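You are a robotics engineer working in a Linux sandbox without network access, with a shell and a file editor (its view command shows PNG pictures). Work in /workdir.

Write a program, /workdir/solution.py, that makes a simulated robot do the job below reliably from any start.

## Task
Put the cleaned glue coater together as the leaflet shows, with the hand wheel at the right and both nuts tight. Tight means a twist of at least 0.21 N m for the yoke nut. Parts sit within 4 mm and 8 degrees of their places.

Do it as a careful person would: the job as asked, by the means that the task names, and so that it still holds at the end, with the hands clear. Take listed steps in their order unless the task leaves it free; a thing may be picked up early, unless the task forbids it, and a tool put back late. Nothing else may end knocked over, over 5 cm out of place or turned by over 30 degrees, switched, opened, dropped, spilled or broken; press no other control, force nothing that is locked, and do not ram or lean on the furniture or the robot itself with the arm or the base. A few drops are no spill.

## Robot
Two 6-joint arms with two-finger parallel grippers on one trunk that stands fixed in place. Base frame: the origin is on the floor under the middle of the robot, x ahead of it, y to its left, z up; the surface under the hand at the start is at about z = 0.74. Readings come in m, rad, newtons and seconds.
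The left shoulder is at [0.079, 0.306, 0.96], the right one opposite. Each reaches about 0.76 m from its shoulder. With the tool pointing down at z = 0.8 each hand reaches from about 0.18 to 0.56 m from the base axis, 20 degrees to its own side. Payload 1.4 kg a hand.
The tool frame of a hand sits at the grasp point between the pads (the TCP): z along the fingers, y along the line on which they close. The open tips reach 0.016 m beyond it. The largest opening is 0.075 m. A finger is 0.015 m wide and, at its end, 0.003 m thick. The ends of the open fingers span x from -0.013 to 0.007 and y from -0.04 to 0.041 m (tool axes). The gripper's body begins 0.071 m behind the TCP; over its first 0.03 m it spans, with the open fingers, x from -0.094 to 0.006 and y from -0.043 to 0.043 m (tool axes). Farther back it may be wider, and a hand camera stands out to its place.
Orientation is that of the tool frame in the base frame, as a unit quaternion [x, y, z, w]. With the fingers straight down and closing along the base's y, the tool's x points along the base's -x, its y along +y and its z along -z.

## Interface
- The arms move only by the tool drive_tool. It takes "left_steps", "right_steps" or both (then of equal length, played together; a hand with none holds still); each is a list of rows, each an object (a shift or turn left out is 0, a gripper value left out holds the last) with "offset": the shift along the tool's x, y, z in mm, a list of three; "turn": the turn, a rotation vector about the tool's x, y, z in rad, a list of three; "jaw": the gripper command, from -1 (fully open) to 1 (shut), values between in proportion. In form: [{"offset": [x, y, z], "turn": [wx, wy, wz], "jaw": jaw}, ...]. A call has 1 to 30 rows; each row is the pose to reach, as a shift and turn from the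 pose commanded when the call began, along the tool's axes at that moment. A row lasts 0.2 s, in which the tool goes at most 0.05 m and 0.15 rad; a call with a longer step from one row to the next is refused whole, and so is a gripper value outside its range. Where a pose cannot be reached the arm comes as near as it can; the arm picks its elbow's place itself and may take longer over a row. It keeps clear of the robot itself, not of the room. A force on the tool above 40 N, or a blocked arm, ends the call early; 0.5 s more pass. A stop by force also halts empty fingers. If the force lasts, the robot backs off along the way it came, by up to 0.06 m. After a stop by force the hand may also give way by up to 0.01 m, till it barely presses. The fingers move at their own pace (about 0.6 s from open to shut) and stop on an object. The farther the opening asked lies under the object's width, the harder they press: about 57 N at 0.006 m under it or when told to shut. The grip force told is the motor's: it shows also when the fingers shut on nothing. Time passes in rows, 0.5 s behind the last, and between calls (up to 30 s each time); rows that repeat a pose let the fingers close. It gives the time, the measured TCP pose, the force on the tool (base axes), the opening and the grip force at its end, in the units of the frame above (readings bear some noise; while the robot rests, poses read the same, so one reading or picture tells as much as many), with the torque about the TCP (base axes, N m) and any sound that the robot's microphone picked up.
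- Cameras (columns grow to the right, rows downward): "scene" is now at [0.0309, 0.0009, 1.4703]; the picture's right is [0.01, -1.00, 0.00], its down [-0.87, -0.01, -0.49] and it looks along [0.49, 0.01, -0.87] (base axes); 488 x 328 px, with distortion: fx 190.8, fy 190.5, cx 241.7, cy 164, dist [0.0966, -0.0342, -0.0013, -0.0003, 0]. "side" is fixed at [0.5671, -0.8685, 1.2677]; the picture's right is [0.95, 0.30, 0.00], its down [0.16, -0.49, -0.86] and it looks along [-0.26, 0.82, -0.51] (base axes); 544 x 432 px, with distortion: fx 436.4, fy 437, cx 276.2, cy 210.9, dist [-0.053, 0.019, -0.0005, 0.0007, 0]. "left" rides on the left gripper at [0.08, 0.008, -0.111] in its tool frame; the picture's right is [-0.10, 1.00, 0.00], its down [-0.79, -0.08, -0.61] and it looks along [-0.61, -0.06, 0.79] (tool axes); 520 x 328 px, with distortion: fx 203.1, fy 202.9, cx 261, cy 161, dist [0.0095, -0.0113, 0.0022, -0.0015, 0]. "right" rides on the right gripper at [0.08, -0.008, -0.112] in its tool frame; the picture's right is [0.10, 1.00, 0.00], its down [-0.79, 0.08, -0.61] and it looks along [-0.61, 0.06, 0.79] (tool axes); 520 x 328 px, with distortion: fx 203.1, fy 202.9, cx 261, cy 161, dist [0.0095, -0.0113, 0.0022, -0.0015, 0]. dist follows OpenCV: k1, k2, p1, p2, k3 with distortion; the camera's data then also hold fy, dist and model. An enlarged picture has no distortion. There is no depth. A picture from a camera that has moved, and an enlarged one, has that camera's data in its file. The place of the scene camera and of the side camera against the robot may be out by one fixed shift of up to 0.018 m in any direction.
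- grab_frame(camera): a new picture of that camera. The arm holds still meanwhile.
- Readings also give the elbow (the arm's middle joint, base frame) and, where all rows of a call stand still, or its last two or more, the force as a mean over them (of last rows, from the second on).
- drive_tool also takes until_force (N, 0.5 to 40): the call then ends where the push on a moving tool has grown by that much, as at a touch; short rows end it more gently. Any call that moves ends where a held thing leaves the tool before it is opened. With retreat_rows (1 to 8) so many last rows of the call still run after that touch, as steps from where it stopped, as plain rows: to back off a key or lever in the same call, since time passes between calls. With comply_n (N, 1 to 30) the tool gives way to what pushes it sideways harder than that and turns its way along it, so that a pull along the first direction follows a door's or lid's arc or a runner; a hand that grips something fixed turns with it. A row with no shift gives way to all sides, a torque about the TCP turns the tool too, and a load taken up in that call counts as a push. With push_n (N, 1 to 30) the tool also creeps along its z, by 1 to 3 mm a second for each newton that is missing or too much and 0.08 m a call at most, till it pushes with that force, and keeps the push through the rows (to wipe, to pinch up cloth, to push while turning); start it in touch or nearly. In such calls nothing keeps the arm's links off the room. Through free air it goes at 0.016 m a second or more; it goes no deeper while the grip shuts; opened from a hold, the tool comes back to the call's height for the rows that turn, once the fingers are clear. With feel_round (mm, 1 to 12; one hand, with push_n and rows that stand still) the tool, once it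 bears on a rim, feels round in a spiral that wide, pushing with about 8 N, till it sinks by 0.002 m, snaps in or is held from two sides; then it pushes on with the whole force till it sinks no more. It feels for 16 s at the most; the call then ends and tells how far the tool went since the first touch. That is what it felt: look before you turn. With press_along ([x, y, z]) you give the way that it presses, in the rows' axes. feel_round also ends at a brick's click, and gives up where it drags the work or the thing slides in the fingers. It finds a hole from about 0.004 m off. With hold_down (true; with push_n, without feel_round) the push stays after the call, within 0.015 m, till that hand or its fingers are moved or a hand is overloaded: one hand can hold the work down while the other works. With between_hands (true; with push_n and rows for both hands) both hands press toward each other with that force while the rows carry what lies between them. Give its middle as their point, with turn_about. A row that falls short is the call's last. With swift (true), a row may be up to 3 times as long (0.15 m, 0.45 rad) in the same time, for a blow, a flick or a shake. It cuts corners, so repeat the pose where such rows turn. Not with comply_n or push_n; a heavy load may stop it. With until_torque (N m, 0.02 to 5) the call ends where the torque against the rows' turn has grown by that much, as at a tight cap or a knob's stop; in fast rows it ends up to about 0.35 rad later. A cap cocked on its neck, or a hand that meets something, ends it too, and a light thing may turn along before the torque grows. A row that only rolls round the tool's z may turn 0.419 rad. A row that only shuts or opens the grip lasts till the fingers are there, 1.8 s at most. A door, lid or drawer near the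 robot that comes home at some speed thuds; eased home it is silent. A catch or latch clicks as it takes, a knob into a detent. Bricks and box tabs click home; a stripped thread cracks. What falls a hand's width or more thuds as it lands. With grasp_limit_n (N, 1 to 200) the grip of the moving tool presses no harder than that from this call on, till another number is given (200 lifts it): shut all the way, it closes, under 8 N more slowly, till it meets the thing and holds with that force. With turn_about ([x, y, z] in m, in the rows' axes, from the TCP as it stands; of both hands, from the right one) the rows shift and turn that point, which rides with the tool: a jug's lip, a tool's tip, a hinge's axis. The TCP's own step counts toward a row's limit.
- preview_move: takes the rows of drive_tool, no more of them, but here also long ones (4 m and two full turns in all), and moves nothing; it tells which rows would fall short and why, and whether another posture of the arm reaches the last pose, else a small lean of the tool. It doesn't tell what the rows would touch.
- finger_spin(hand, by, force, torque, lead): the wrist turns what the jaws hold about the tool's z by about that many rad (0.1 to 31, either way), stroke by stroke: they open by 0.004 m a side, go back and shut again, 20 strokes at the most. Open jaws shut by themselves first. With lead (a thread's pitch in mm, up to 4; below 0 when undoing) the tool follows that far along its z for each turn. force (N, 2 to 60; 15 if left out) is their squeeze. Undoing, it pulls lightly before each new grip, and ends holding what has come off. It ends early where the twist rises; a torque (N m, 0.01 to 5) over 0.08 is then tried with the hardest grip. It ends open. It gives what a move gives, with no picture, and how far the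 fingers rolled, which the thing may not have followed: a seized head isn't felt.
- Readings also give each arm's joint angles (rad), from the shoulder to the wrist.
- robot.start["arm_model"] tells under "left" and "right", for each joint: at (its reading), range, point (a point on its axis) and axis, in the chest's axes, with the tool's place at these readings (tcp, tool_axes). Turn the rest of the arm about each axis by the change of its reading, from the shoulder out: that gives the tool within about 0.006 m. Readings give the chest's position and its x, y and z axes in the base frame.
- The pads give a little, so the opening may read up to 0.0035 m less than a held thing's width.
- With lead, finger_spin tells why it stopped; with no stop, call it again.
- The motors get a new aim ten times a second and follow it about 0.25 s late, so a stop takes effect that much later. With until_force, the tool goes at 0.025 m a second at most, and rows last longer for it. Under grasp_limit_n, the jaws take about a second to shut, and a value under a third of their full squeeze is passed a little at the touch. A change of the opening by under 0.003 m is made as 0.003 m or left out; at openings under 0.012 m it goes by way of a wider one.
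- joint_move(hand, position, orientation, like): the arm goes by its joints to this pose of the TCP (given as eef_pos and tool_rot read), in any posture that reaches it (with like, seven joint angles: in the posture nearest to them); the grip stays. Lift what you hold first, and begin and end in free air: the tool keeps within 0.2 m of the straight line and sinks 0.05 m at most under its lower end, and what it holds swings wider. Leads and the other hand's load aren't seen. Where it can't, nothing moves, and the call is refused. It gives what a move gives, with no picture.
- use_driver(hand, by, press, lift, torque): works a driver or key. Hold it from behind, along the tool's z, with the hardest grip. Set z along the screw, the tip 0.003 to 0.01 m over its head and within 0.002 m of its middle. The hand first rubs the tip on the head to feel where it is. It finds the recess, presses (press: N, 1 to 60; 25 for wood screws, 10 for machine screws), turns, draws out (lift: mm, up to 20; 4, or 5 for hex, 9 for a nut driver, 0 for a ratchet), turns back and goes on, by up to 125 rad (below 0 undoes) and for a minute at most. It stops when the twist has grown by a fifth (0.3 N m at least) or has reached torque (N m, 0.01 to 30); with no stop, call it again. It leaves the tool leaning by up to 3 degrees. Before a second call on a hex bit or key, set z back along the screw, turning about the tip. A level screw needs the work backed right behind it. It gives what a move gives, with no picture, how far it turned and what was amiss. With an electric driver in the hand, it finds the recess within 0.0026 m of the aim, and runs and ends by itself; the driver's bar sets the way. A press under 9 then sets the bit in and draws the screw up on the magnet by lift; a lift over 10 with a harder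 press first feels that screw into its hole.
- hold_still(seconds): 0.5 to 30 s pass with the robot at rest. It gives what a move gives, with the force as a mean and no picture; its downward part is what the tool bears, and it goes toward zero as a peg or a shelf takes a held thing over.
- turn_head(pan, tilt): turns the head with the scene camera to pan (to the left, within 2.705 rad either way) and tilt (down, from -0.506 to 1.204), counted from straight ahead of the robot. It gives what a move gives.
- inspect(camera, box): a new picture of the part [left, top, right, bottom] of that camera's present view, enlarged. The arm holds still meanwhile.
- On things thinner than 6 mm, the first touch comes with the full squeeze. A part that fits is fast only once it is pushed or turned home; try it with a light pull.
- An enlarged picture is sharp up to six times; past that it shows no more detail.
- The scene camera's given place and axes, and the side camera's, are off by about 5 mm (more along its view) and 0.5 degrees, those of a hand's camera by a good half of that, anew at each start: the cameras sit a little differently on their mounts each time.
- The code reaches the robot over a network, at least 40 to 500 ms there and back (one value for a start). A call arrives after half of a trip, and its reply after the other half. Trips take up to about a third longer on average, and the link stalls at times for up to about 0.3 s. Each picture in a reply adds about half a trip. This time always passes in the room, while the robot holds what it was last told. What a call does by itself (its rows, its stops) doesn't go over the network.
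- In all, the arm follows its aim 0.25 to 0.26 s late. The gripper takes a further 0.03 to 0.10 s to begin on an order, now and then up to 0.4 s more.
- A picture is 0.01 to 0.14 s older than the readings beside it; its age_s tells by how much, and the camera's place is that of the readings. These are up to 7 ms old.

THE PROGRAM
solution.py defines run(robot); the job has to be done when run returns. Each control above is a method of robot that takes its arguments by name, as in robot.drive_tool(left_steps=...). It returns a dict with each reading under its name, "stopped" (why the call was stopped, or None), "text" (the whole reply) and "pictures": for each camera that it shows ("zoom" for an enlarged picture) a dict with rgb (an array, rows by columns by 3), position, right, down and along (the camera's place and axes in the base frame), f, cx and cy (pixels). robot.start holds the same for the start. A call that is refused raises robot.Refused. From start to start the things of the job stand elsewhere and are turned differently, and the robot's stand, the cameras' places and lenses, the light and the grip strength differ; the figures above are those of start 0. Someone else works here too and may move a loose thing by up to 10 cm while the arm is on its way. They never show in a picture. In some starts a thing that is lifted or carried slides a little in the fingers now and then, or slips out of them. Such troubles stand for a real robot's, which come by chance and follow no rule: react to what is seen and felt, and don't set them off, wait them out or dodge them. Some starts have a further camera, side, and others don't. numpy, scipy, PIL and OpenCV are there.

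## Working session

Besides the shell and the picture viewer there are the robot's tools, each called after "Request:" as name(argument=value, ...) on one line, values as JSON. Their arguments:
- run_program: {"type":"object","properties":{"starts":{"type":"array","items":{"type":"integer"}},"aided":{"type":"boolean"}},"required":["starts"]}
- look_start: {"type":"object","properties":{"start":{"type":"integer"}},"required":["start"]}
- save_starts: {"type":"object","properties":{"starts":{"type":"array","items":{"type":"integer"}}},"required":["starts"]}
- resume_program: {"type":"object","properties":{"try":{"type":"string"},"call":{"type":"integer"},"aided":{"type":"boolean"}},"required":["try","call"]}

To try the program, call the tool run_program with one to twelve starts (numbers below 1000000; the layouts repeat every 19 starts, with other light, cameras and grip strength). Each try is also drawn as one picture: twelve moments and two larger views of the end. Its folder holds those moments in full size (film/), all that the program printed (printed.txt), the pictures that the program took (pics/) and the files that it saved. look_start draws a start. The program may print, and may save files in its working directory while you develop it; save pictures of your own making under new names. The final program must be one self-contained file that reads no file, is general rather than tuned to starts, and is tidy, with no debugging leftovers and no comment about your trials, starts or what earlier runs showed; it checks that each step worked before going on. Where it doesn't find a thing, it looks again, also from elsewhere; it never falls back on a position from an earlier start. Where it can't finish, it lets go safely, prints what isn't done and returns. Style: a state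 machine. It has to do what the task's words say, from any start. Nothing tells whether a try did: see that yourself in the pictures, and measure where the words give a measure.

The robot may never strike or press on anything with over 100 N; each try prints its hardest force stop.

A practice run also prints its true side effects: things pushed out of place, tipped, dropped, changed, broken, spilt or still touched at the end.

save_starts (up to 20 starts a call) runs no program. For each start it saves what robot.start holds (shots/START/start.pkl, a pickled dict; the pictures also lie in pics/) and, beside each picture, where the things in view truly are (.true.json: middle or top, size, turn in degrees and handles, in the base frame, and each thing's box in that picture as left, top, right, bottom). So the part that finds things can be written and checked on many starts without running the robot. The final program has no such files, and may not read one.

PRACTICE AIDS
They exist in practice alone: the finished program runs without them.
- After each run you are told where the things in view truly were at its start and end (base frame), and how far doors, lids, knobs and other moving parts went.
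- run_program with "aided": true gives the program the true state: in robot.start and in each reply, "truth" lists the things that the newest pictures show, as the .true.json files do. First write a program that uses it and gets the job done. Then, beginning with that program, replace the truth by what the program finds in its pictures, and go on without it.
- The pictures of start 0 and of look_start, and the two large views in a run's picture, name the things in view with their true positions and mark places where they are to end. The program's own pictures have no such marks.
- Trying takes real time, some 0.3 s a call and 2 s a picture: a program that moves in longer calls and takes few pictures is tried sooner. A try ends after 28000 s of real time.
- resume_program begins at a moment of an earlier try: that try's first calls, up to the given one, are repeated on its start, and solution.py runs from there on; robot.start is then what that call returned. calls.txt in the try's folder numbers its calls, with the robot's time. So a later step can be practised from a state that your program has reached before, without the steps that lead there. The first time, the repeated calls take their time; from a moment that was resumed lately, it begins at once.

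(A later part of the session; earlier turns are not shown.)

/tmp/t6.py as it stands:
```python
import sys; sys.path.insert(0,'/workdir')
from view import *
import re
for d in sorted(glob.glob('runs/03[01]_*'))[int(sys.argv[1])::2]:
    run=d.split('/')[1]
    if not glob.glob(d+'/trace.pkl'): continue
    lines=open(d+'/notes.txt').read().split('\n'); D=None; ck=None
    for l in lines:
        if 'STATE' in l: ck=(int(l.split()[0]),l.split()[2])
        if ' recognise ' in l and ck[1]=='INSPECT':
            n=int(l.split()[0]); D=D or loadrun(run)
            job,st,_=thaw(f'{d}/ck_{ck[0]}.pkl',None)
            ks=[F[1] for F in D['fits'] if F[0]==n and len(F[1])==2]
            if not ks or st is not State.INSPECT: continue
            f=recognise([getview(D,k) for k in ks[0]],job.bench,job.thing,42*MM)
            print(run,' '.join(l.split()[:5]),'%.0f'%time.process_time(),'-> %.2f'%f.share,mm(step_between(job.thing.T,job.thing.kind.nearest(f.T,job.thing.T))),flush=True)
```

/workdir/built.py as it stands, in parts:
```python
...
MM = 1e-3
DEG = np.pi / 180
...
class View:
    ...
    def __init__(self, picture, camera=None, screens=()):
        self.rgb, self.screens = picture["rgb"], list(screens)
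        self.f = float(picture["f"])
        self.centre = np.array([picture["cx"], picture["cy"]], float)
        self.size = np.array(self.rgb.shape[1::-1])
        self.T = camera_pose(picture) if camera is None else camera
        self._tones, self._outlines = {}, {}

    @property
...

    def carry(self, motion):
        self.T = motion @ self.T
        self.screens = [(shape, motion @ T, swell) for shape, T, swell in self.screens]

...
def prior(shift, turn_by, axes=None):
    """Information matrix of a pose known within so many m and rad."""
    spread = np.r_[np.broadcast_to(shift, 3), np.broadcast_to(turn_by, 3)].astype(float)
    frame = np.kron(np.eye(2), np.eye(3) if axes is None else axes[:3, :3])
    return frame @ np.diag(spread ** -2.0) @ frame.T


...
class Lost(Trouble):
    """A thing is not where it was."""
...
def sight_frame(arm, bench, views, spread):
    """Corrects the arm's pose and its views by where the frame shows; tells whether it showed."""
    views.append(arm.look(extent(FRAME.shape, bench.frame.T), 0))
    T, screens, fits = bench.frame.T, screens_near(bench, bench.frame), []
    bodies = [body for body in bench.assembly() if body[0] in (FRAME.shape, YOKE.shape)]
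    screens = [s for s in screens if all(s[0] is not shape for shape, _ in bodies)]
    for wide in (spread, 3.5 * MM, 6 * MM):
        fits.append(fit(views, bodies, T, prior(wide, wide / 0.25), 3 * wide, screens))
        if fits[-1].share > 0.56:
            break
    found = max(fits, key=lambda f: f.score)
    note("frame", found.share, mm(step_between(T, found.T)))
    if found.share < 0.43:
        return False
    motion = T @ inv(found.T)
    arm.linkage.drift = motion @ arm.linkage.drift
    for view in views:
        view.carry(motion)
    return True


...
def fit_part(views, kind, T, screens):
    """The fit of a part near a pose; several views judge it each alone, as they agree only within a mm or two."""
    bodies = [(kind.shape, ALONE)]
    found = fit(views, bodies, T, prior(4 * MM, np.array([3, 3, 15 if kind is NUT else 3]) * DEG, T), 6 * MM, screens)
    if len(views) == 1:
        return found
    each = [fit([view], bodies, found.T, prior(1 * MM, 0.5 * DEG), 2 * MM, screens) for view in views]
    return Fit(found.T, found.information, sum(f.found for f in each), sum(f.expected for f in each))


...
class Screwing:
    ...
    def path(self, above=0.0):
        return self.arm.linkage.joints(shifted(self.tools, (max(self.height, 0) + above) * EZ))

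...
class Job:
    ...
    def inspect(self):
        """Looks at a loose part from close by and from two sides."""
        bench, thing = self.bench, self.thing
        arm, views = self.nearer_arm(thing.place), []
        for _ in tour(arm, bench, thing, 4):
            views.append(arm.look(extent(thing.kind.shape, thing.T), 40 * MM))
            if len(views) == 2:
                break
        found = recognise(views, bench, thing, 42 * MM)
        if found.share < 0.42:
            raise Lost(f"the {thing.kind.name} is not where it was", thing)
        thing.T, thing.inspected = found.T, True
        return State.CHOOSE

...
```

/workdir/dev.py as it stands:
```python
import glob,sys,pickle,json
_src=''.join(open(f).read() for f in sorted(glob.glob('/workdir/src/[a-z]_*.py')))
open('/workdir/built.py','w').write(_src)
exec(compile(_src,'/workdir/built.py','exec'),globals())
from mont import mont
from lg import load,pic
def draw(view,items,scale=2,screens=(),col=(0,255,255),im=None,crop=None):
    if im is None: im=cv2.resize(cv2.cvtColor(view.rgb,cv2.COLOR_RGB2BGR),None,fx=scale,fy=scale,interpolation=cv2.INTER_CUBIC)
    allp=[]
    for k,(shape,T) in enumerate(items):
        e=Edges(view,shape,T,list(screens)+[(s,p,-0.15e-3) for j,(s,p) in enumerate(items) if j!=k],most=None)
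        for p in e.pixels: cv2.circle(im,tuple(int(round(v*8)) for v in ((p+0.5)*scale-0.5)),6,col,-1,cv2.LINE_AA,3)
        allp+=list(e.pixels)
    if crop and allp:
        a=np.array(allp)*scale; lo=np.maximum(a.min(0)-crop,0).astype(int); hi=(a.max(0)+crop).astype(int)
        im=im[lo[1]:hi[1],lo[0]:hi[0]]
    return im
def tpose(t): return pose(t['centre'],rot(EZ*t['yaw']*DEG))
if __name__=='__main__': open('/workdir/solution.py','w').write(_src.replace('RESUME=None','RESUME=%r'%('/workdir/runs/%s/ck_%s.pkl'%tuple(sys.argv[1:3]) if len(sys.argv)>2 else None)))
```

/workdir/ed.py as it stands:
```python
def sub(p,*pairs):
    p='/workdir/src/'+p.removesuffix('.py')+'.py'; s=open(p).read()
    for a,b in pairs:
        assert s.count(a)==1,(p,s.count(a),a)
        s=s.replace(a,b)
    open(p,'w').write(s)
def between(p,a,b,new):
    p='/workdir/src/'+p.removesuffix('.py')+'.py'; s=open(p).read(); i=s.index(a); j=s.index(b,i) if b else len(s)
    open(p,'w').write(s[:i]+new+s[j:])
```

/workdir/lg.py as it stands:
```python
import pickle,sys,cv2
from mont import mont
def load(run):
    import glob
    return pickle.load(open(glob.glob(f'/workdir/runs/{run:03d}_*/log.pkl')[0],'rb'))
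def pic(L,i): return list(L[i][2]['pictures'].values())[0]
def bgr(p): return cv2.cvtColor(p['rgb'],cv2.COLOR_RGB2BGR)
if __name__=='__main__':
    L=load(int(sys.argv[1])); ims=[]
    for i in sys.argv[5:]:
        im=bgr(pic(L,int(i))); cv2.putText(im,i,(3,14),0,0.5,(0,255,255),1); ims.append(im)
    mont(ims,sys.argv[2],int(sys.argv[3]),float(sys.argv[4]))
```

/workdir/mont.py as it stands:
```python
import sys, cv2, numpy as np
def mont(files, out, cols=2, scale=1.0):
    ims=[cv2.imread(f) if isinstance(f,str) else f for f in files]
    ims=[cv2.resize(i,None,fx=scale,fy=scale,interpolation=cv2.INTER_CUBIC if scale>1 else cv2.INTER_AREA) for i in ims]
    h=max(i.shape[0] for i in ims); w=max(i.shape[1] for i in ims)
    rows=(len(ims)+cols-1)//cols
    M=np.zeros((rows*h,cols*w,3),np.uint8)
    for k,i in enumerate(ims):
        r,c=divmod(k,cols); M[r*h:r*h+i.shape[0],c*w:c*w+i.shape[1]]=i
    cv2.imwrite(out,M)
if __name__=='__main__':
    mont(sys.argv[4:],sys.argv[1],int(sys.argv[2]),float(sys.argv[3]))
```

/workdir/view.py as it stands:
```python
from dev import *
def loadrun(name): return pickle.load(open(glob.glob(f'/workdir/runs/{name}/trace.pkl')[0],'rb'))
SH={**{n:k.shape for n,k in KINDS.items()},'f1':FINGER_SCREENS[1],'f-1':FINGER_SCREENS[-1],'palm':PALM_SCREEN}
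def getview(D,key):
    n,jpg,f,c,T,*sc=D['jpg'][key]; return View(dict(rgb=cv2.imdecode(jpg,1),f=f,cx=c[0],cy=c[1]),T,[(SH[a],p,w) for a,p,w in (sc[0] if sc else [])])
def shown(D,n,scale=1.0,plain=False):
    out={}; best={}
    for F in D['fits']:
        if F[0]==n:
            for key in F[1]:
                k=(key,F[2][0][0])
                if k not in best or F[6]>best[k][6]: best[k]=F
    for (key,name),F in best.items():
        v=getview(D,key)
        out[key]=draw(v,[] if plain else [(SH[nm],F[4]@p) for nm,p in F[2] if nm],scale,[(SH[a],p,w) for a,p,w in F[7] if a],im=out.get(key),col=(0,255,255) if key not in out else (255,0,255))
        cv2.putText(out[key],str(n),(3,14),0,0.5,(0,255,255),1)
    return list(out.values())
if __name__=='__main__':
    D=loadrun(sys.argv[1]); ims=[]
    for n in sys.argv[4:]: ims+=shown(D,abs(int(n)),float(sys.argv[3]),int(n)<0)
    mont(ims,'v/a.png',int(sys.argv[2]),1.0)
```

```bash
cd /workdir; grep -n "carry(" src/*.py; cat > /tmp/e2.py <<'EOF'
import sys; sys.path.insert(0,'/workdir')
from ed import *
sub('c_see',
('''        self._tones, self._outlines = {}, {}
''','''        self.doubt = 2.5 * MM
        self._tones, self._outlines = {}, {}
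'''),
('''    def carry(self, motion):
        self.T = motion @ self.T
''','''    def correct(self, motion):
        self.T, self.doubt = motion @ self.T, 1 * MM
'''))
sub('g_measure',
('view.carry(motion)','view.correct(motion)'),
('''several views judge it each alone, as they agree only within a mm or two."""''','''several views judge it each alone, as they agree only within their doubt."""'''),
('''prior(1 * MM, 0.5 * DEG), 2 * MM, screens) for view in views]''','''prior(view.doubt, 0.5 * DEG), 2 * view.doubt, screens) for view in views]'''))
EOF
python3 /tmp/e2.py && python3 dev.py; export OMP_NUM_THREADS=1; (timeout 550 python3 /tmp/t6.py 0 > /tmp/t6_0n.txt 2>&1 &) ; timeout 550 python3 /tmp/t6.py 1 > /tmp/t6_1n.txt 2>&1; sleep 10; cat /tmp/t6_0n.txt /tmp/t6_1n.txt | sed 's/ [0-9]* ->/ ->/; s/recognise //' > /tmp/c; paste <(awk -F'->' '{print $2}' /tmp/b | cut -c1-5) /tmp/c
```

```text
src/c_see.py:27:    def carry(self, motion):
src/g_measure.py:196:        view.carry(motion)
src/h_survey.py:237:        view.carry(self.fix)
src/h_survey.py:249:                view.carry(self.fix)
 0.76	030_start0 227 lower bearing 0.33 -> 0.77 [ 38.3 -16.6 -11.6 -10.4  97.8 -23.9]
 0.78	030_start0 251 lower bearing 0.74 -> 0.78 [   2.8    0.8   -2.6 -145.    90.2    8.8]
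 0.75	030_start18 206 lower bearing 0.59 -> 0.76 [   1.2    0.2   -0.  -177.2  -21.9   -2.3]
 0.76	030_start3 177 lower bearing 0.57 -> 0.77 [ -0.8   1.7   0.6  59.5 169.   -0.5]
 0.78	030_start3 938 nut 0.53 575.97 -> 0.77 [ 1.   1.7  1.3 -0.8 -1.6  2.7]
 0.75	030_start3 952 nut 0.3 277.22 -> 0.76 [  9.7   4.6   2.3  -1.  -90.    4.1]
 0.74	030_start3 974 nut 0.27 257.44 -> 0.74 [  1.3  -1.2   4.6  -1.8 -49.1  14.7]
 0.37	030_start3 997 nut 0.31 320.35 -> 0.37 [ 8.1 -1.4 -6.4 -5.   0.5  3.6]
 0.75	030_start3 1019 nut 0.62 687.41 -> 0.77 [-2.1 -0.6  2.7  0.2  0.5 -3.8]
 0.77	030_start3 1034 nut 0.27 305.27 -> 0.77 [-14.8  -3.5   4.5  17.8 -88.4  -1.7]
 0.77	030_start3 1056 nut 0.32 303.04 -> 0.77 [  1.7   3.    3.6  13.3 -82.   69.2]
 0.82	030_start32 194 lower bearing 0.63 -> 0.82 [ 0.6  1.7 -0.4 -0.2 -0.8 -0.6]
 0.64	030_start6 1754 nut 0.3 285.41 -> 0.65 [ -6.5  -1.5   3.4 -53.7  38.4 -60.2]
 0.41	030_start6 1773 nut 0.34 346.21 -> 0.42 [-3.1 35.9 -0.  -5.1 -4.8  2.3]
 0.72	031_start1 1012 nut 0.52 574.27 -> 0.76 [ 0.6 -1.4  4.2 -0.4 -0.9  0.3]
 0.78	031_start1 1025 nut 0.64 745.29 -> 0.79 [-33.   -9.    0.5  -0.3   0.6   2.8]
 0.73	031_start36 1031 nut 0.4 434.36 -> 0.73 [-1.1  4.7 -2.7  0.8  1.1  1.7]
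 0.45	031_start36 1053 nut 0.39 438.86 -> 0.74 [ 1.9 -1.5 -2.8  0.4  0.8  2.1]
 0.46	031_start36 1075 nut 0.4 443.34 -> 0.70 [-0.3 -0.6 -2.1  0.3  0.8  2.3]
 0.32	031_start36 1098 nut 0.22 188.86 -> 0.36 [ -36.1   39.3   -0.6    4.3 -165.7  -11.1]
 0.28	031_start36 1122 nut 0.26 282.06 -> 0.55 [-41.2  40.6  13.   -3.3  12.2  -0.2]
 0.26	031_start36 1145 nut 0.22 246.65 -> 0.28 [  3.3 -14.5  -3.4  -3.2 -22.4  -2.4]
 0.31	031_start36 1167 nut 0.25 299.35 -> 0.31 [   7.   -29.8    1.7   -3.1 -162.9   -0.1]
 0.77	031_start9 811 nut 0.46 539.19 -> 0.77 [ 0.1  0.8  4.6 -0.1 -0.3  2.1]
 0.80	031_start9 825 nut 0.47 427.62 -> 0.80 [37.9 -1.4  0.1  0.3 -0.2 -2.6]
 0.51	031_start9 840 nut 0.44 469.46 -> 0.78 [  3.4  -5.    5.5  22.6 -87.3  -3.5]
 0.53	030_start1 856 nut 0.43 456.34 -> 0.79 [ 2.5 -2.3  4.  -0.6 -1.1  1.5]
 0.73	030_start1 871 nut 0.33 323.88 -> 0.81 [ 10.5  -2.6  10.2   8.8 -91.4  -1.1]
 0.65	030_start1 892 nut 0.28 128.66 -> 0.74 [  2.   -1.7   5.3   0.8 -49.2  18.1]
 0.34	030_start1 913 nut 0.27 330.98 -> 0.41 [ 4.2 33.1 -3.1 -7.3 -4.3  1.3]
 0.33	030_start1 933 nut 0.31 355.29 -> 0.35 [ -3.  -32.5   1.5  -8.1  -3.4   2.1]
 0.76	030_start21 208 lower bearing 0.55 -> 0.76 [-0.5  1.7 -2.2 -0.8 -0.1 -0.1]
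 0.80	030_start21 225 lower bearing 0.77 -> 0.79 [ 2.1  0.1 -0.1  0.1 -0.2  0.7]
 0.30	030_start31 842 nut 0.25 260.61 -> 0.31 [ 5.   2.5 -3.4 -5.  -1.6  6.5]
 0.38	030_start31 864 nut 0.32 342.83 -> 0.40 [  3.9 -27.7  -2.3  -5.6  -5.3   0.2]
 0.82	030_start9 787 nut 0.66 737.67 -> 0.83 [-0.4  0.7  1.5 -0.2 -0.5  3.2]
 0.82	030_start9 799 nut 0.32 318.09 -> 0.82 [ 16.   -5.6   8.2  18.3 -88.3  -1.4]
 0.78	030_start9 818 nut 0.29 295.21 -> 0.80 [  1.   -0.7   4.9  12.  -83.7  67.5]
 0.28	030_start9 838 nut 0.21 183.64 -> 0.28 [-14.3   1.3  -3.6  -6.9   6.7   3.2]
 0.79	030_start9 858 nut 0.29 290.97 -> 0.80 [  2.6   2.6   3.   13.4 -82.3  68.6]
 0.32	030_start9 893 nut 0.1 88.85 -> 0.32 [ 16.   63.2  -5.7 -28.6 -14.5  -1.4]
 0.29	030_start9 928 nut 0.0 0.45 -> 0.28 [-78.5  -4.7   2.5  48.9   0.1  -5.8]
 0.26	030_start9 963 nut 0.1 93.41 -> 0.26 [ -9.4  65.3  -5.6 -28.8 -14.4  -1.8]
 0.22	030_start9 1145 nut 0.1 86.29 -> 0.22 [ 21.5  -5.3   3.2 -22.   62.8  59.4]
 0.21	030_start9 1180 nut 0.09 80.67 -> 0.21 [ 20.8 -10.5   2.4 -23.2  67.6  63.4]
 0.59	031_start24 693 nut 0.46 505.66 -> 0.63 [ 2.   0.9  0.5  0.2  3.8 -1.6]
 0.69	031_start24 713 nut 0.53 601.61 -> 0.69 [-0.8 -1.   0.1 -0.5 -1.  -1. ]
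 0.65	031_start24 864 nut 0.58 672.78 -> 0.72 [-3.2 -0.2  2.7 -0.4  0.5 -2.4]
 0.73	031_start24 876 nut 0.55 560.0 -> 0.73 [-10.6  -1.1   7.5  25.6 -87.2   1.3]
 0.78	031_start3 179 lower bearing 0.64 -> 0.79 [  -0.9    1.4    0.8 -169.6   59.2   -1.1]
 0.77	031_start3 707 nut 0.63 690.4 -> 0.77 [-0.4 -0.6  4.2 -0.2 -0.4  3. ]
 0.65	031_start3 721 nut 0.23 226.68 -> 0.77 [-34.2  -9.4   1.   -0.9  20.9   1. ]
 0.56	031_start3 864 nut 0.47 535.26 -> 0.79 [ 1.3  0.9  0.7  0.6 -0.2  3.6]
 0.77	031_start3 877 nut 0.59 698.32 -> 0.78 [-35.6   0.2  -2.1   0.8  -0.1  -4.5]
 0.67	031_start33 468 upper bearing 0.59 -> 0.68 [-0.5  0.9  1.5 -2.5 -4.4  1.1]
 0.79	031_start35 875 nut 0.68 649.96 -> 0.80 [ 0.2  2.5 -0.9  0.6 -0.1 -2. ]
 0.65	031_start35 890 nut 0.52 623.22 -> 0.66 [-20.   -1.9   1.8  -0.6   0.4  -0.6]
```

```bash
cd /workdir; sed -i 's/view.carry(self.fix)/view.correct(self.fix)/' src/h_survey.py; cat > /tmp/e3.py <<'EOF'
import sys; sys.path.insert(0,'/workdir')
from ed import *
sub('j_job',('''        if found.share < 0.42:
            raise Lost(f"the {thing.kind.name} is not where it was", thing)
        thing.T, thing.inspected''','''        if found.share < 0.47:
            raise Lost(f"the {thing.kind.name} is not where it was", thing)
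        thing.T, thing.inspected'''))
EOF
python3 /tmp/e3.py; python3 dev.py; python3 -m pyflakes built.py 2>&1 | head
```

```text
python3.13: No module named pyflakes
```

Request:
run_program(starts=[36,38,40,42,45,46,49,51,43,54,55], aided=true)

```text
start 36: the program ran to its end; ended at 2913 s after 1421 calls; force stops 0; side effects: none; picture: runs/032_start36/film.png
truly, at the start (base frame, m): coater frame middle [0.584, -0.003, 0.814], turned 161.0 degrees; glue trough middle [0.438, 0.386, 0.76], turned 76.0 degrees; feed table middle [0.388, 0.152, 0.773], turned -69.0 degrees; steel roller middle [0.531, 0.287, 0.777], turned -95.0 degrees; rubber roller middle [0.612, 0.291, 0.777], turned -95.0 degrees; yoke middle [0.685, 0.274, 0.761], turned -95.0 degrees; lower bearing middle [0.521, -0.411, 0.757], turned -5.0 degrees; middle bearing middle [0.522, -0.263, 0.77], turned -132.0 degrees; upper bearing middle [0.39, -0.355, 0.761], turned -86.0 degrees; spring sleeve middle [0.397, -0.261, 0.759], turned 113.0 degrees; lower bearing middle [0.564, -0.204, 0.757], turned 52.0 degrees; middle bearing middle [0.576, -0.259, 0.77], turned -88.0 degrees; upper bearing middle [0.517, -0.371, 0.761], turned -100.0 degrees; spring sleeve middle [0.575, -0.351, 0.759], turned 5.0 degrees; yoke nut middle [0.639, -0.199, 0.757], turned -148.0 degrees; yoke nut middle [0.774, -0.288, 0.748], turned 75.0 degrees
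truly, at the end (base frame, m): coater frame middle [0.502, -0.019, 0.814], turned 160.0 degrees; glue trough middle [0.495, -0.035, 0.765], turned -20.0 degrees; feed table middle [0.514, 0.015, 0.778], turned -20.0 degrees; steel roller middle [0.485, -0.032, 0.784], turned 160.0 degrees; rubber roller middle [0.494, -0.036, 0.825], turned 160.0 degrees; yoke middle [0.495, -0.037, 0.867], turned 159.0 degrees; lower bearing middle [0.422, -0.009, 0.776], turned -20.0 degrees; middle bearing middle [0.422, -0.009, 0.805], turned -20.0 degrees; upper bearing middle [0.422, -0.01, 0.838], turned -20.0 degrees; lower bearing middle [0.569, -0.064, 0.776], turned 160.0 degrees; middle bearing middle [0.569, -0.064, 0.805], turned -20.0 degrees; upper bearing middle [0.568, -0.064, 0.838], turned -20.0 degrees; yoke nut middle [0.415, -0.03, 0.879], turned -161.0 degrees; yoke nut middle [0.576, -0.043, 0.879], turned 77.0 degrees
fit: the trough does not go in
fit: the middle bearing does not go in
The glue coater is together and both nuts are tight.

start 38: the program ran to its end; ended at 1899 s after 989 calls; force stops 0; side effects: none; picture: runs/032_start38/film.png
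truly, at the start (base frame, m): coater frame middle [0.49, -0.004, 0.814], turned -97.0 degrees; glue trough middle [0.324, 0.408, 0.76], turned -63.0 degrees; feed table middle [0.293, 0.121, 0.769], turned 88.0 degrees; steel roller middle [0.428, 0.317, 0.777], turned -90.0 degrees; rubber roller middle [0.508, 0.329, 0.777], turned -90.0 degrees; yoke middle [0.583, 0.319, 0.761], turned -90.0 degrees; lower bearing middle [0.541, -0.454, 0.752], turned -121.0 degrees; middle bearing middle [0.372, -0.301, 0.77], turned -124.0 degrees; upper bearing middle [0.314, -0.261, 0.761], turned 171.0 degrees; spring sleeve middle [0.335, -0.398, 0.759], turned -100.0 degrees; lower bearing middle [0.472, -0.147, 0.757], turned 149.0 degrees; middle bearing middle [0.466, -0.435, 0.77], turned -47.0 degrees; upper bearing middle [0.476, -0.287, 0.761], turned -69.0 degrees; spring sleeve middle [0.442, -0.364, 0.759], turned -99.0 degrees; yoke nut middle [0.633, -0.232, 0.749], turned 88.0 degrees; yoke nut middle [0.555, -0.283, 0.757], turned -125.0 degrees
truly, at the end (base frame, m): coater frame middle [0.399, 0.006, 0.814], turned -97.0 degrees; glue trough middle [0.417, 0.004, 0.765], turned 83.0 degrees; feed table middle [0.363, 0.011, 0.778], turned 83.0 degrees; steel roller middle [0.416, -0.006, 0.784], turned -97.0 degrees; rubber roller middle [0.417, 0.006, 0.825], turned 83.0 degrees; yoke middle [0.418, 0.004, 0.867], turned -97.0 degrees; middle bearing middle [0.408, -0.074, 0.805], turned -97.0 degrees; upper bearing middle [0.407, -0.073, 0.838], turned 83.0 degrees; spring sleeve middle [0.407, -0.073, 0.851], turned -106.0 degrees; lower bearing middle [0.408, -0.074, 0.776], turned 83.0 degrees; middle bearing middle [0.426, 0.082, 0.805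], turned -97.0 degrees; upper bearing middle [0.426, 0.082, 0.838], turned -97.0 degrees; spring sleeve middle [0.426, 0.082, 0.851], turned 172.0 degrees; yoke nut middle [0.404, 0.084, 0.879], turned 141.0 degrees; yoke nut middle [0.429, -0.076, 0.879], turned 103.0 degrees
The glue coater is together and both nuts are tight.

start 40: the program ran to its end; ended at 1685 s after 932 calls; force stops 0; side effects: none; picture: runs/032_start40/film.png
truly, at the start (base frame, m): coater frame middle [0.505, 0.025, 0.814], turned -94.0 degrees; glue trough middle [0.314, 0.438, 0.76], turned -52.0 degrees; feed table middle [0.321, 0.262, 0.773], turned -124.0 degrees; steel roller middle [0.426, 0.304, 0.777], turned -90.0 degrees; rubber roller middle [0.506, 0.315, 0.777], turned -90.0 degrees; yoke middle [0.58, 0.305, 0.761], turned -90.0 degrees; lower bearing middle [0.37, -0.286, 0.757], turned 170.0 degrees; middle bearing middle [0.376, -0.475, 0.756], turned 28.0 degrees; upper bearing middle [0.418, -0.418, 0.761], turned 86.0 degrees; spring sleeve middle [0.359, -0.232, 0.759], turned -166.0 degrees; lower bearing middle [0.454, -0.107, 0.75], turned 114.0 degrees; middle bearing middle [0.424, -0.245, 0.77], turned -76.0 degrees; upper bearing middle [0.46, -0.372, 0.761], turned -10.0 degrees; spring sleeve middle [0.508, -0.273, 0.759], turned -54.0 degrees; yoke nut middle [0.7, -0.329, 0.748], turned 146.0 degrees; yoke nut middle [0.618, -0.379, 0.757], turned 162.0 degrees
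truly, at the end (base frame, m): coater frame middle [0.385, 0.027, 0.814], turned -93.0 degrees; glue trough middle [0.403, 0.025, 0.765], turned 86.0 degrees; feed table middle [0.321, 0.262, 0.773], turned -124.0 degrees; steel roller middle [0.402, 0.017, 0.784], turned -93.0 degrees; rubber roller middle [0.403, 0.027, 0.825], turned 86.0 degrees; yoke middle [0.402, 0.026, 0.867], turned -93.0 degrees; middle bearing middle [0.407, 0.105, 0.805], turned 86.0 degrees; upper bearing middle [0.407, 0.105, 0.838], turned 87.0 degrees; spring sleeve middle [0.397, -0.051, 0.851], turned 78.0 degrees; lower bearing middle [0.407, 0.104, 0.776], turned 87.0 degrees; middle bearing middle [0.398, -0.052, 0.805], turned -94.0 degrees; upper bearing middle [0.397, -0.051, 0.838], turned 86.0 degrees; spring sleeve middle [0.407, 0.105, 0.851], turned -26.0 degrees; yoke nut middle [0.688, -0.327, 0.748], turned 145.0 degrees; yoke nut middle [0.42, -0.053, 0.879], turned 39.0 degrees; roller board middle [0.455, 0.305, 0.76], turned -90.0 degrees
take: the right arm finds no free way
take: the upper bearing is not where it was
fit: the right arm finds no free way
recover: the right arm finds no free way
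recover: the right arm finds no free way
recover: the right arm finds no free way
recover: the right arm finds no free way
recover: the right arm finds no free way
recover: the right arm finds no free way
recover: the right arm finds no free way
recover: the right arm finds no free way
recover: the right arm finds no free way
recover: the right arm finds no free way
recover: the right arm finds no free way
recover: the right arm finds no free way
recover: the right arm finds no free way
recover: the right arm finds no free way
recover: the right arm finds no free way
recover: the right arm finds no free way
recover: the right arm finds no free way
Not done: nut, feed table

start 42: the program ran to its end; ended at 1951 s after 1010 calls; force stops 0; side effects: none; picture: runs/032_start42/film.png
truly, at the start (base frame, m): coater frame middle [0.477, 0.113, 0.814], turned 121.0 degrees; glue trough middle [0.312, 0.54, 0.76], turned -111.0 degrees; feed table middle [0.306, 0.324, 0.773], turned -139.0 degrees; steel roller middle [0.426, 0.404, 0.777], turned -90.0 degrees; rubber roller middle [0.506, 0.415, 0.777], turned -90.0 degrees; yoke middle [0.58, 0.405, 0.761], turned -90.0 degrees; lower bearing middle [0.359, -0.144, 0.757], turned -159.0 degrees; middle bearing middle [0.304, -0.31, 0.77], turned 28.0 degrees; upper bearing middle [0.33, -0.193, 0.761], turned 97.0 degrees; spring sleeve middle [0.428, -0.32, 0.759], turned 76.0 degrees; lower bearing middle [0.46, -0.083, 0.757], turned -132.0 degrees; middle bearing middle [0.392, -0.222, 0.77], turned -179.0 degrees; upper bearing middle [0.527, -0.198, 0.761], turned 16.0 degrees; spring sleeve middle [0.407, -0.275, 0.759], turned 50.0 degrees; yoke nut middle [0.593, -0.251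, 0.757], turned -134.0 degrees; yoke nut middle [0.637, -0.307, 0.752], turned -71.0 degrees
truly, at the end (base frame, m): coater frame middle [0.405, 0.107, 0.814], turned 123.0 degrees; glue trough middle [0.391, 0.098, 0.765], turned 123.0 degrees; feed table middle [0.435, 0.127, 0.778], turned 123.0 degrees; steel roller middle [0.384, 0.107, 0.784], turned 123.0 degrees; rubber roller middle [0.391, 0.096, 0.825], turned 123.0 degrees; yoke middle [0.391, 0.097, 0.867], turned -57.0 degrees; lower bearing middle [0.433, 0.032, 0.776], turned 123.0 degrees; middle bearing middle [0.348, 0.163, 0.805], turned 123.0 degrees; upper bearing middle [0.347, 0.163, 0.838], turned 123.0 degrees; spring sleeve middle [0.433, 0.031, 0.851], turned 19.0 degrees; lower bearing middle [0.348, 0.163, 0.776], turned -57.0 degrees; middle bearing middle [0.433, 0.032, 0.805], turned 123.0 degrees; upper bearing middle [0.433, 0.031, 0.838], turned 123.0 degrees; spring sleeve middle [0.347, 0.162, 0.851], turned -3.0 degrees; yoke nut middle [0.452, 0.044, 0.879], turned -101.0 degrees; yoke nut middle [0.329, 0.15, 0.879], turned 16.0 degrees
The glue coater is together and both nuts are tight.

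start 45: the program ran to its end; ended at 2242 s after 1138 calls; force stops 0; side effects: none; picture: runs/032_start45/film.png
truly, at the start (base frame, m): coater frame middle [0.474, 0.114, 0.814], turned -80.0 degrees; glue trough middle [0.318, 0.427, 0.76], turned 7.0 degrees; feed table middle [0.339, 0.209, 0.757], turned -150.0 degrees; steel roller middle [0.426, 0.404, 0.777], turned -90.0 degrees; rubber roller middle [0.506, 0.415, 0.777], turned -90.0 degrees; yoke middle [0.58, 0.405, 0.761], turned -90.0 degrees; lower bearing middle [0.38, -0.323, 0.757], turned 33.0 degrees; middle bearing middle [0.31, -0.329, 0.77], turned -108.0 degrees; upper bearing middle [0.303, -0.187, 0.761], turned -1.0 degrees; spring sleeve middle [0.279, -0.097, 0.75], turned -30.0 degrees; lower bearing middle [0.439, -0.112, 0.757], turned -31.0 degrees; middle bearing middle [0.498, -0.335, 0.77], turned -70.0 degrees; upper bearing middle [0.498, -0.18, 0.761], turned -143.0 degrees; spring sleeve middle [0.414, -0.184, 0.759], turned 10.0 degrees; yoke nut middle [0.613, -0.171, 0.757], turned 49.0 degrees; yoke nut middle [0.602, -0.298, 0.757], turned -104.0 degrees
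truly, at the end (base frame, m): coater frame middle [0.385, 0.106, 0.814], turned -81.0 degrees; glue trough middle [0.402, 0.108, 0.765], turned -81.0 degrees; feed table middle [0.349, 0.1, 0.778], turned 99.0 degrees; steel roller middle [0.405, 0.099, 0.784], turned -81.0 degrees; rubber roller middle [0.403, 0.11, 0.825], turned 99.0 degrees; yoke middle [0.403, 0.11, 0.867], turned -81.0 degrees; lower bearing middle [0.391, 0.186, 0.776], turned -81.0 degrees; middle bearing middle [0.391, 0.186, 0.805], turned 99.0 degrees; upper bearing middle [0.415, 0.032, 0.838], turned -81.0 degrees; spring sleeve middle [0.39, 0.185, 0.851], turned -13.0 degrees; lower bearing middle [0.415, 0.032, 0.776], turned -81.0 degrees; middle bearing middle [0.416, 0.032, 0.805], turned -81.0 degrees; upper bearing middle [0.391, 0.185, 0.838], turned 99.0 degrees; spring sleeve middle [0.415, 0.032, 0.851], turned -99.0 degrees; yoke nut middle [0.369, 0.182, 0.879], turned 69.0 degrees; yoke nut middle [0.437, 0.035, 0.879], turned -100.0 degrees
take: the left arm was stopped: out of reach
The glue coater is together and both nuts are tight.

start 46: the program ran to its end; ended at 2768 s after 1373 calls; force stops 0; side effects: none; picture: runs/032_start46/film.png
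truly, at the start (base frame, m): coater frame middle [0.559, -0.006, 0.814], turned 150.0 degrees; glue trough middle [0.43, 0.38, 0.76], turned -90.0 degrees; feed table middle [0.393, 0.189, 0.773], turned 86.0 degrees; steel roller middle [0.526, 0.304, 0.777], turned -90.0 degrees; rubber roller middle [0.606, 0.315, 0.777], turned -90.0 degrees; yoke middle [0.68, 0.305, 0.761], turned -90.0 degrees; lower bearing middle [0.409, -0.183, 0.757], turned -167.0 degrees; middle bearing middle [0.563, -0.468, 0.75], turned -102.0 degrees; upper bearing middle [0.421, -0.383, 0.761], turned 135.0 degrees; spring sleeve middle [0.401, -0.231, 0.759], turned -88.0 degrees; lower bearing middle [0.545, -0.149, 0.757], turned 67.0 degrees; middle bearing middle [0.517, -0.258, 0.77], turned -113.0 degrees; upper bearing middle [0.506, -0.363, 0.761], turned 174.0 degrees; spring sleeve middle [0.609, -0.312, 0.759], turned 89.0 degrees; yoke nut middle [0.687, -0.215, 0.757], turned -64.0 degrees; yoke nut middle [0.768, -0.301, 0.748], turned -73.0 degrees
truly, at the end (base frame, m): coater frame middle [0.506, 0.023, 0.814], turned 152.0 degrees; glue trough middle [0.498, 0.007, 0.765], turned 152.0 degrees; feed table middle [0.522, 0.054, 0.778], turned 152.0 degrees; steel roller middle [0.488, 0.012, 0.784], turned 152.0 degrees; rubber roller middle [0.497, 0.007, 0.825], turned -28.0 degrees; yoke middle [0.498, 0.007, 0.867], turned 153.0 degrees; lower bearing middle [0.428, 0.043, 0.776], turned 152.0 degrees; middle bearing middle [0.428, 0.043, 0.805], turned 152.0 degrees; upper bearing middle [0.567, -0.03, 0.838], turned 152.0 degrees; lower bearing middle [0.566, -0.029, 0.776], turned 152.0 degrees; middle bearing middle [0.567, -0.03, 0.805], turned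 -28.0 degrees; upper bearing middle [0.428, 0.043, 0.838], turned 152.0 degrees; spring sleeve middle [0.567, -0.03, 0.851], turned -180.0 degrees; yoke nut middle [0.418, 0.023, 0.879], turned -32.0 degrees; yoke nut middle [0.577, -0.01, 0.879], turned -58.0 degrees
fit: the right arm cannot reach where it should go
fit: the sleeve does not go in
screw: the nut is not between the fingers
screw: the nut is not between the fingers
The glue coater is together and both nuts are tight.

start 49: the program ran to its end; ended at 2091 s after 1071 calls; force stops 0; side effects: none; picture: runs/032_start49/film.png
truly, at the start (base frame, m): coater frame middle [0.499, 0.113, 0.814], turned -1.0 degrees; glue trough middle [0.324, 0.551, 0.757], turned 3.0 degrees; feed table middle [0.301, 0.294, 0.773], turned 98.0 degrees; steel roller middle [0.43, 0.382, 0.777], turned -90.0 degrees; rubber roller middle [0.51, 0.393, 0.777], turned -90.0 degrees; yoke middle [0.584, 0.383, 0.761], turned -90.0 degrees; lower bearing middle [0.3, -0.164, 0.757], turned -178.0 degrees; middle bearing middle [0.588, -0.322, 0.77], turned 36.0 degrees; upper bearing middle [0.396, -0.348, 0.759], turned 128.0 degrees; spring sleeve middle [0.289, -0.075, 0.759], turned -49.0 degrees; lower bearing middle [0.439, -0.076, 0.757], turned -44.0 degrees; middle bearing middle [0.331, -0.331, 0.77], turned -35.0 degrees; upper bearing middle [0.419, -0.253, 0.761], turned -153.0 degrees; spring sleeve middle [0.475, -0.231, 0.759], turned -135.0 degrees; yoke nut middle [0.705, -0.155, 0.748], turned 88.0 degrees; yoke nut middle [0.538, -0.195, 0.757], turned 30.0 degrees
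truly, at the end (base frame, m): coater frame middle [0.386, 0.066, 0.814], turned 1.0 degrees; glue trough middle [0.387, 0.084, 0.765], turned 1.0 degrees; feed table middle [0.387, 0.03, 0.778], turned -178.0 degrees; steel roller middle [0.397, 0.084, 0.784], turned 1.0 degrees; rubber roller middle [0.386, 0.084, 0.825], turned -179.0 degrees; yoke middle [0.386, 0.084, 0.867], turned -179.0 degrees; lower bearing middle [0.308, 0.083, 0.776], turned -179.0 degrees; middle bearing middle [0.465, 0.085, 0.805], turned -179.0 degrees; upper bearing middle [0.464, 0.085, 0.838], turned -179.0 degrees; spring sleeve middle [0.309, 0.083, 0.851], turned -177.0 degrees; lower bearing middle [0.464, 0.085, 0.776], turned 1.0 degrees; middle bearing middle [0.308, 0.083, 0.805], turned 1.0 degrees; upper bearing middle [0.309, 0.083, 0.838], turned 1.0 degrees; spring sleeve middle [0.464, 0.085, 0.851], turned -4.0 degrees; yoke nut middle [0.464, 0.107, 0.879], turned 111.0 degrees; yoke nut middle [0.309, 0.061, 0.879], turned 175.0 degrees
take: the feed table does not sit right in the fingers
fit: something is in the right arm's way
The glue coater is together and both nuts are tight.

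start 51: the program ran to its end; ended at 1457 s after 639 calls; force stops 0; side effects: none; picture: runs/032_start51/film.png
truly, at the start (base frame, m): coater frame middle [0.567, 0.008, 0.814], turned -173.0 degrees; glue trough middle [0.407, 0.406, 0.76], turned -87.0 degrees; feed table middle [0.429, 0.2, 0.773], turned -108.0 degrees; steel roller middle [0.531, 0.307, 0.777], turned -85.0 degrees; rubber roller middle [0.61, 0.325, 0.777], turned -85.0 degrees; yoke middle [0.685, 0.321, 0.761], turned -85.0 degrees; lower bearing middle [0.549, -0.232, 0.757], turned 138.0 degrees; middle bearing middle [0.406, -0.349, 0.77], turned 166.0 degrees; upper bearing middle [0.41, -0.405, 0.761], turned -173.0 degrees; spring sleeve middle [0.466, -0.405, 0.759], turned 99.0 degrees; lower bearing middle [0.524, -0.144, 0.757], turned 5.0 degrees; middle bearing middle [0.405, -0.263, 0.77], turned 120.0 degrees; upper bearing middle [0.584, -0.398, 0.761], turned -38.0 degrees; spring sleeve middle [0.503, -0.281, 0.759], turned -93.0 degrees; yoke nut middle [0.685, -0.231, 0.757], turned 65.0 degrees; yoke nut middle [0.708, -0.375, 0.757], turned -101.0 degrees
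truly, at the end (base frame, m): coater frame middle [0.487, 0.046, 0.814], turned 178.0 degrees; glue trough middle [0.488, 0.029, 0.765], turned 178.0 degrees; feed table middle [0.429, 0.2, 0.773], turned -108.0 degrees; steel roller middle [0.475, 0.028, 0.784], turned 179.0 degrees; rubber roller middle [0.61, 0.325, 0.777], turned -85.0 degrees; yoke middle [0.685, 0.321, 0.761], turned -85.0 degrees; lower bearing middle [0.564, 0.026, 0.776], turned -1.0 degrees; middle bearing middle [0.406, -0.349, 0.77], turned 166.0 degrees; upper bearing middle [0.41, -0.405, 0.761], turned -173.0 degrees; spring sleeve middle [0.466, -0.405, 0.759], turned 99.0 degrees; lower bearing middle [0.408, 0.03, 0.776], turned -1.0 degrees; middle bearing middle [0.408, 0.03, 0.805], turned 178.0 degrees; upper bearing middle [0.584, -0.398, 0.761], turned -38.0 degrees; spring sleeve middle [0.503, -0.281, 0.759], turned -93.0 degrees; yoke nut middle [0.685, -0.231, 0.757], turned 65.0 degrees; yoke nut middle [0.708, -0.375, 0.757], turned -101.0 degrees
fit: the right arm cannot reach where it should go
fit: the right arm cannot reach where it should go
fit: the right arm cannot reach where it should go
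fit: the right arm cannot reach where it should go
choose: no middle bearing is in sight
choose: no middle bearing is in sight
choose: no middle bearing is in sight
choose: no middle bearing is in sight
choose: no middle bearing is in sight
Not done: middle bearing, rubber roller, upper bearing, upper bearing, sleeve, sleeve, yoke, nut, nut, feed table

start 43: the program ran to its end; ended at 2334 s after 1113 calls; force stops 0; side effects: none; picture: runs/032_start43/film.png
truly, at the start (base frame, m): coater frame middle [0.508, 0.062, 0.814], turned -103.0 degrees; glue trough middle [0.38, 0.43, 0.76], turned -90.0 degrees; feed table middle [0.361, 0.292, 0.773], turned 8.0 degrees; steel roller middle [0.476, 0.354, 0.777], turned -90.0 degrees; rubber roller middle [0.556, 0.365, 0.777], turned -90.0 degrees; yoke middle [0.63, 0.355, 0.761], turned -90.0 degrees; lower bearing middle [0.571, -0.383, 0.757], turned -97.0 degrees; middle bearing middle [0.365, -0.268, 0.77], turned 43.0 degrees; upper bearing middle [0.392, -0.368, 0.761], turned -24.0 degrees; spring sleeve middle [0.344, -0.137, 0.759], turned -39.0 degrees; lower bearing middle [0.546, -0.096, 0.757], turned -118.0 degrees; middle bearing middle [0.471, -0.365, 0.77], turned -38.0 degrees; upper bearing middle [0.447, -0.278, 0.761], turned 119.0 degrees; spring sleeve middle [0.558, -0.259, 0.759], turned -38.0 degrees; yoke nut middle [0.681, -0.172, 0.752], turned -71.0 degrees; yoke nut middle [0.761, -0.206, 0.748], turned -145.0 degrees
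truly, at the end (base frame, m): coater frame middle [0.416, 0.056, 0.814], turned -103.0 degrees; glue trough middle [0.433, 0.052, 0.765], turned 78.0 degrees; feed table middle [0.382, 0.063, 0.778], turned -103.0 degrees; steel roller middle [0.432, 0.042, 0.784], turned -103.0 degrees; rubber roller middle [0.434, 0.053, 0.825], turned 77.0 degrees; yoke middle [0.434, 0.052, 0.867], turned -103.0 degrees; lower bearing middle [0.417, -0.025, 0.776], turned -103.0 degrees; middle bearing middle [0.417, -0.025, 0.805], turned 77.0 degrees; upper bearing middle [0.417, -0.024, 0.838], turned -103.0 degrees; spring sleeve middle [0.417, -0.024, 0.851], turned -170.0 degrees; middle bearing middle [0.452, 0.128, 0.805], turned -103.0 degrees; upper bearing middle [0.451, 0.127, 0.838], turned 77.0 degrees; spring sleeve middle [0.451, 0.127, 0.851], turned -127.0 degrees; yoke nut middle [0.438, -0.029, 0.879], turned 29.0 degrees; yoke nut middle [0.43, 0.133, 0.879], turned -128.0 degrees
take: the nut has slipped
The glue coater is together and both nuts are tight.

start 54: the program ran to its end; ended at 343 s after 205 calls; force stops 0; side effects: none; picture: runs/032_start54/film.png
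truly, at the start (base frame, m): coater frame middle [0.563, 0.014, 0.814], turned -149.0 degrees; glue trough middle [0.43, 0.38, 0.76], turned -90.0 degrees; feed table middle [0.411, 0.222, 0.773], turned -173.0 degrees; steel roller middle [0.526, 0.304, 0.777], turned -90.0 degrees; rubber roller middle [0.606, 0.315, 0.777], turned -90.0 degrees; yoke middle [0.68, 0.305, 0.761], turned -90.0 degrees; lower bearing middle [0.509, -0.174, 0.757], turned 14.0 degrees; middle bearing middle [0.44, -0.475, 0.756], turned -179.0 degrees; upper bearing middle [0.455, -0.268, 0.761], turned 62.0 degrees; spring sleeve middle [0.436, -0.173, 0.759], turned 100.0 degrees; lower bearing middle [0.565, -0.175, 0.757], turned -90.0 degrees; middle bearing middle [0.444, -0.308, 0.77], turned 93.0 degrees; upper bearing middle [0.539, -0.41, 0.761], turned 58.0 degrees; spring sleeve middle [0.509, -0.318, 0.759], turned -64.0 degrees; yoke nut middle [0.626, -0.228, 0.757], turned -97.0 degrees; yoke nut middle [0.793, -0.265, 0.748], turned 136.0 degrees
truly, at the end (base frame, m): coater frame middle [0.505, 0.025, 0.814], turned -146.0 degrees; glue trough middle [0.43, 0.38, 0.76], turned -90.0 degrees; feed table middle [0.411, 0.222, 0.773], turned -173.0 degrees; steel roller middle [0.41, 0.62, 0.762], turned 60.0 degrees; rubber roller middle [0.606, 0.315, 0.777], turned -90.0 degrees; yoke middle [0.68, 0.305, 0.761], turned -90.0 degrees; lower bearing middle [0.509, -0.174, 0.757], turned 14.0 degrees; middle bearing middle [0.44, -0.475, 0.756], turned -179.0 degrees; upper bearing middle [0.455, -0.268, 0.761], turned 62.0 degrees; spring sleeve middle [0.436, -0.173, 0.759], turned 100.0 degrees; lower bearing middle [0.565, -0.175, 0.757], turned -90.0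 degrees; middle bearing middle [0.444, -0.308, 0.77], turned 93.0 degrees; upper bearing middle [0.539, -0.41, 0.761], turned 58.0 degrees; spring sleeve middle [0.509, -0.318, 0.759], turned -64.0 degrees; yoke nut middle [0.626, -0.228, 0.757], turned -97.0 degrees; yoke nut middle [0.793, -0.265, 0.748], turned 136.0 degrees
choose: no way is found to bring the trough to its place
choose: no way is found to bring the trough to its place
choose: no way is found to bring the trough to its place
choose: no way is found to bring the trough to its place
choose: no way is found to bring the trough to its place
choose: no way is found to bring the trough to its place
choose: no way is found to bring the trough to its place
Not done: trough, lower bearing, lower bearing, steel roller, middle bearing, middle bearing, rubber roller, upper bearing, upper bearing, sleeve, sleeve, yoke, nut, nut, feed table

start 55: the program ran to its end; ended at 2361 s after 1057 calls; force stops 0; side effects: none; picture: runs/032_start55/film.png
truly, at the start (base frame, m): coater frame middle [0.584, -0.003, 0.814], turned 161.0 degrees; glue trough middle [0.438, 0.386, 0.76], turned 76.0 degrees; feed table middle [0.388, 0.152, 0.773], turned -69.0 degrees; steel roller middle [0.531, 0.287, 0.777], turned -95.0 degrees; rubber roller middle [0.612, 0.291, 0.777], turned -95.0 degrees; yoke middle [0.685, 0.274, 0.761], turned -95.0 degrees; lower bearing middle [0.521, -0.411, 0.757], turned -5.0 degrees; middle bearing middle [0.522, -0.263, 0.77], turned -132.0 degrees; upper bearing middle [0.39, -0.355, 0.761], turned -86.0 degrees; spring sleeve middle [0.397, -0.261, 0.759], turned 113.0 degrees; lower bearing middle [0.564, -0.204, 0.757], turned 52.0 degrees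; middle bearing middle [0.576, -0.259, 0.77], turned -88.0 degrees; upper bearing middle [0.517, -0.371, 0.761], turned -100.0 degrees; spring sleeve middle [0.575, -0.351, 0.759], turned 5.0 degrees; yoke nut middle [0.639, -0.199, 0.757], turned -148.0 degrees; yoke nut middle [0.774, -0.288, 0.748], turned 75.0 degrees
truly, at the end (base frame, m): coater frame middle [0.49, -0.021, 0.814], turned 159.0 degrees; glue trough middle [0.483, -0.037, 0.765], turned -21.0 degrees; feed table middle [0.502, 0.013, 0.778], turned -21.0 degrees; steel roller middle [0.472, -0.034, 0.784], turned 159.0 degrees; rubber roller middle [0.482, -0.038, 0.825], turned 159.0 degrees; yoke middle [0.483, -0.038, 0.867], turned 159.0 degrees; lower bearing middle [0.41, -0.01, 0.776], turned -21.0 degrees; middle bearing middle [0.41, -0.01, 0.805], turned -21.0 degrees; upper bearing middle [0.41, -0.01, 0.838], turned -21.0 degrees; lower bearing middle [0.556, -0.066, 0.776], turned 159.0 degrees; middle bearing middle [0.556, -0.066, 0.805], turned -21.0 degrees; upper bearing middle [0.557, -0.066, 0.838], turned -21.0 degrees; yoke nut middle [0.403, -0.031, 0.879], turned 128.0 degrees; yoke nut middle [0.564, -0.045, 0.879], turned 74.0 degrees
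take: the nut has slipped
The glue coater is together and both nuts are tight.
```

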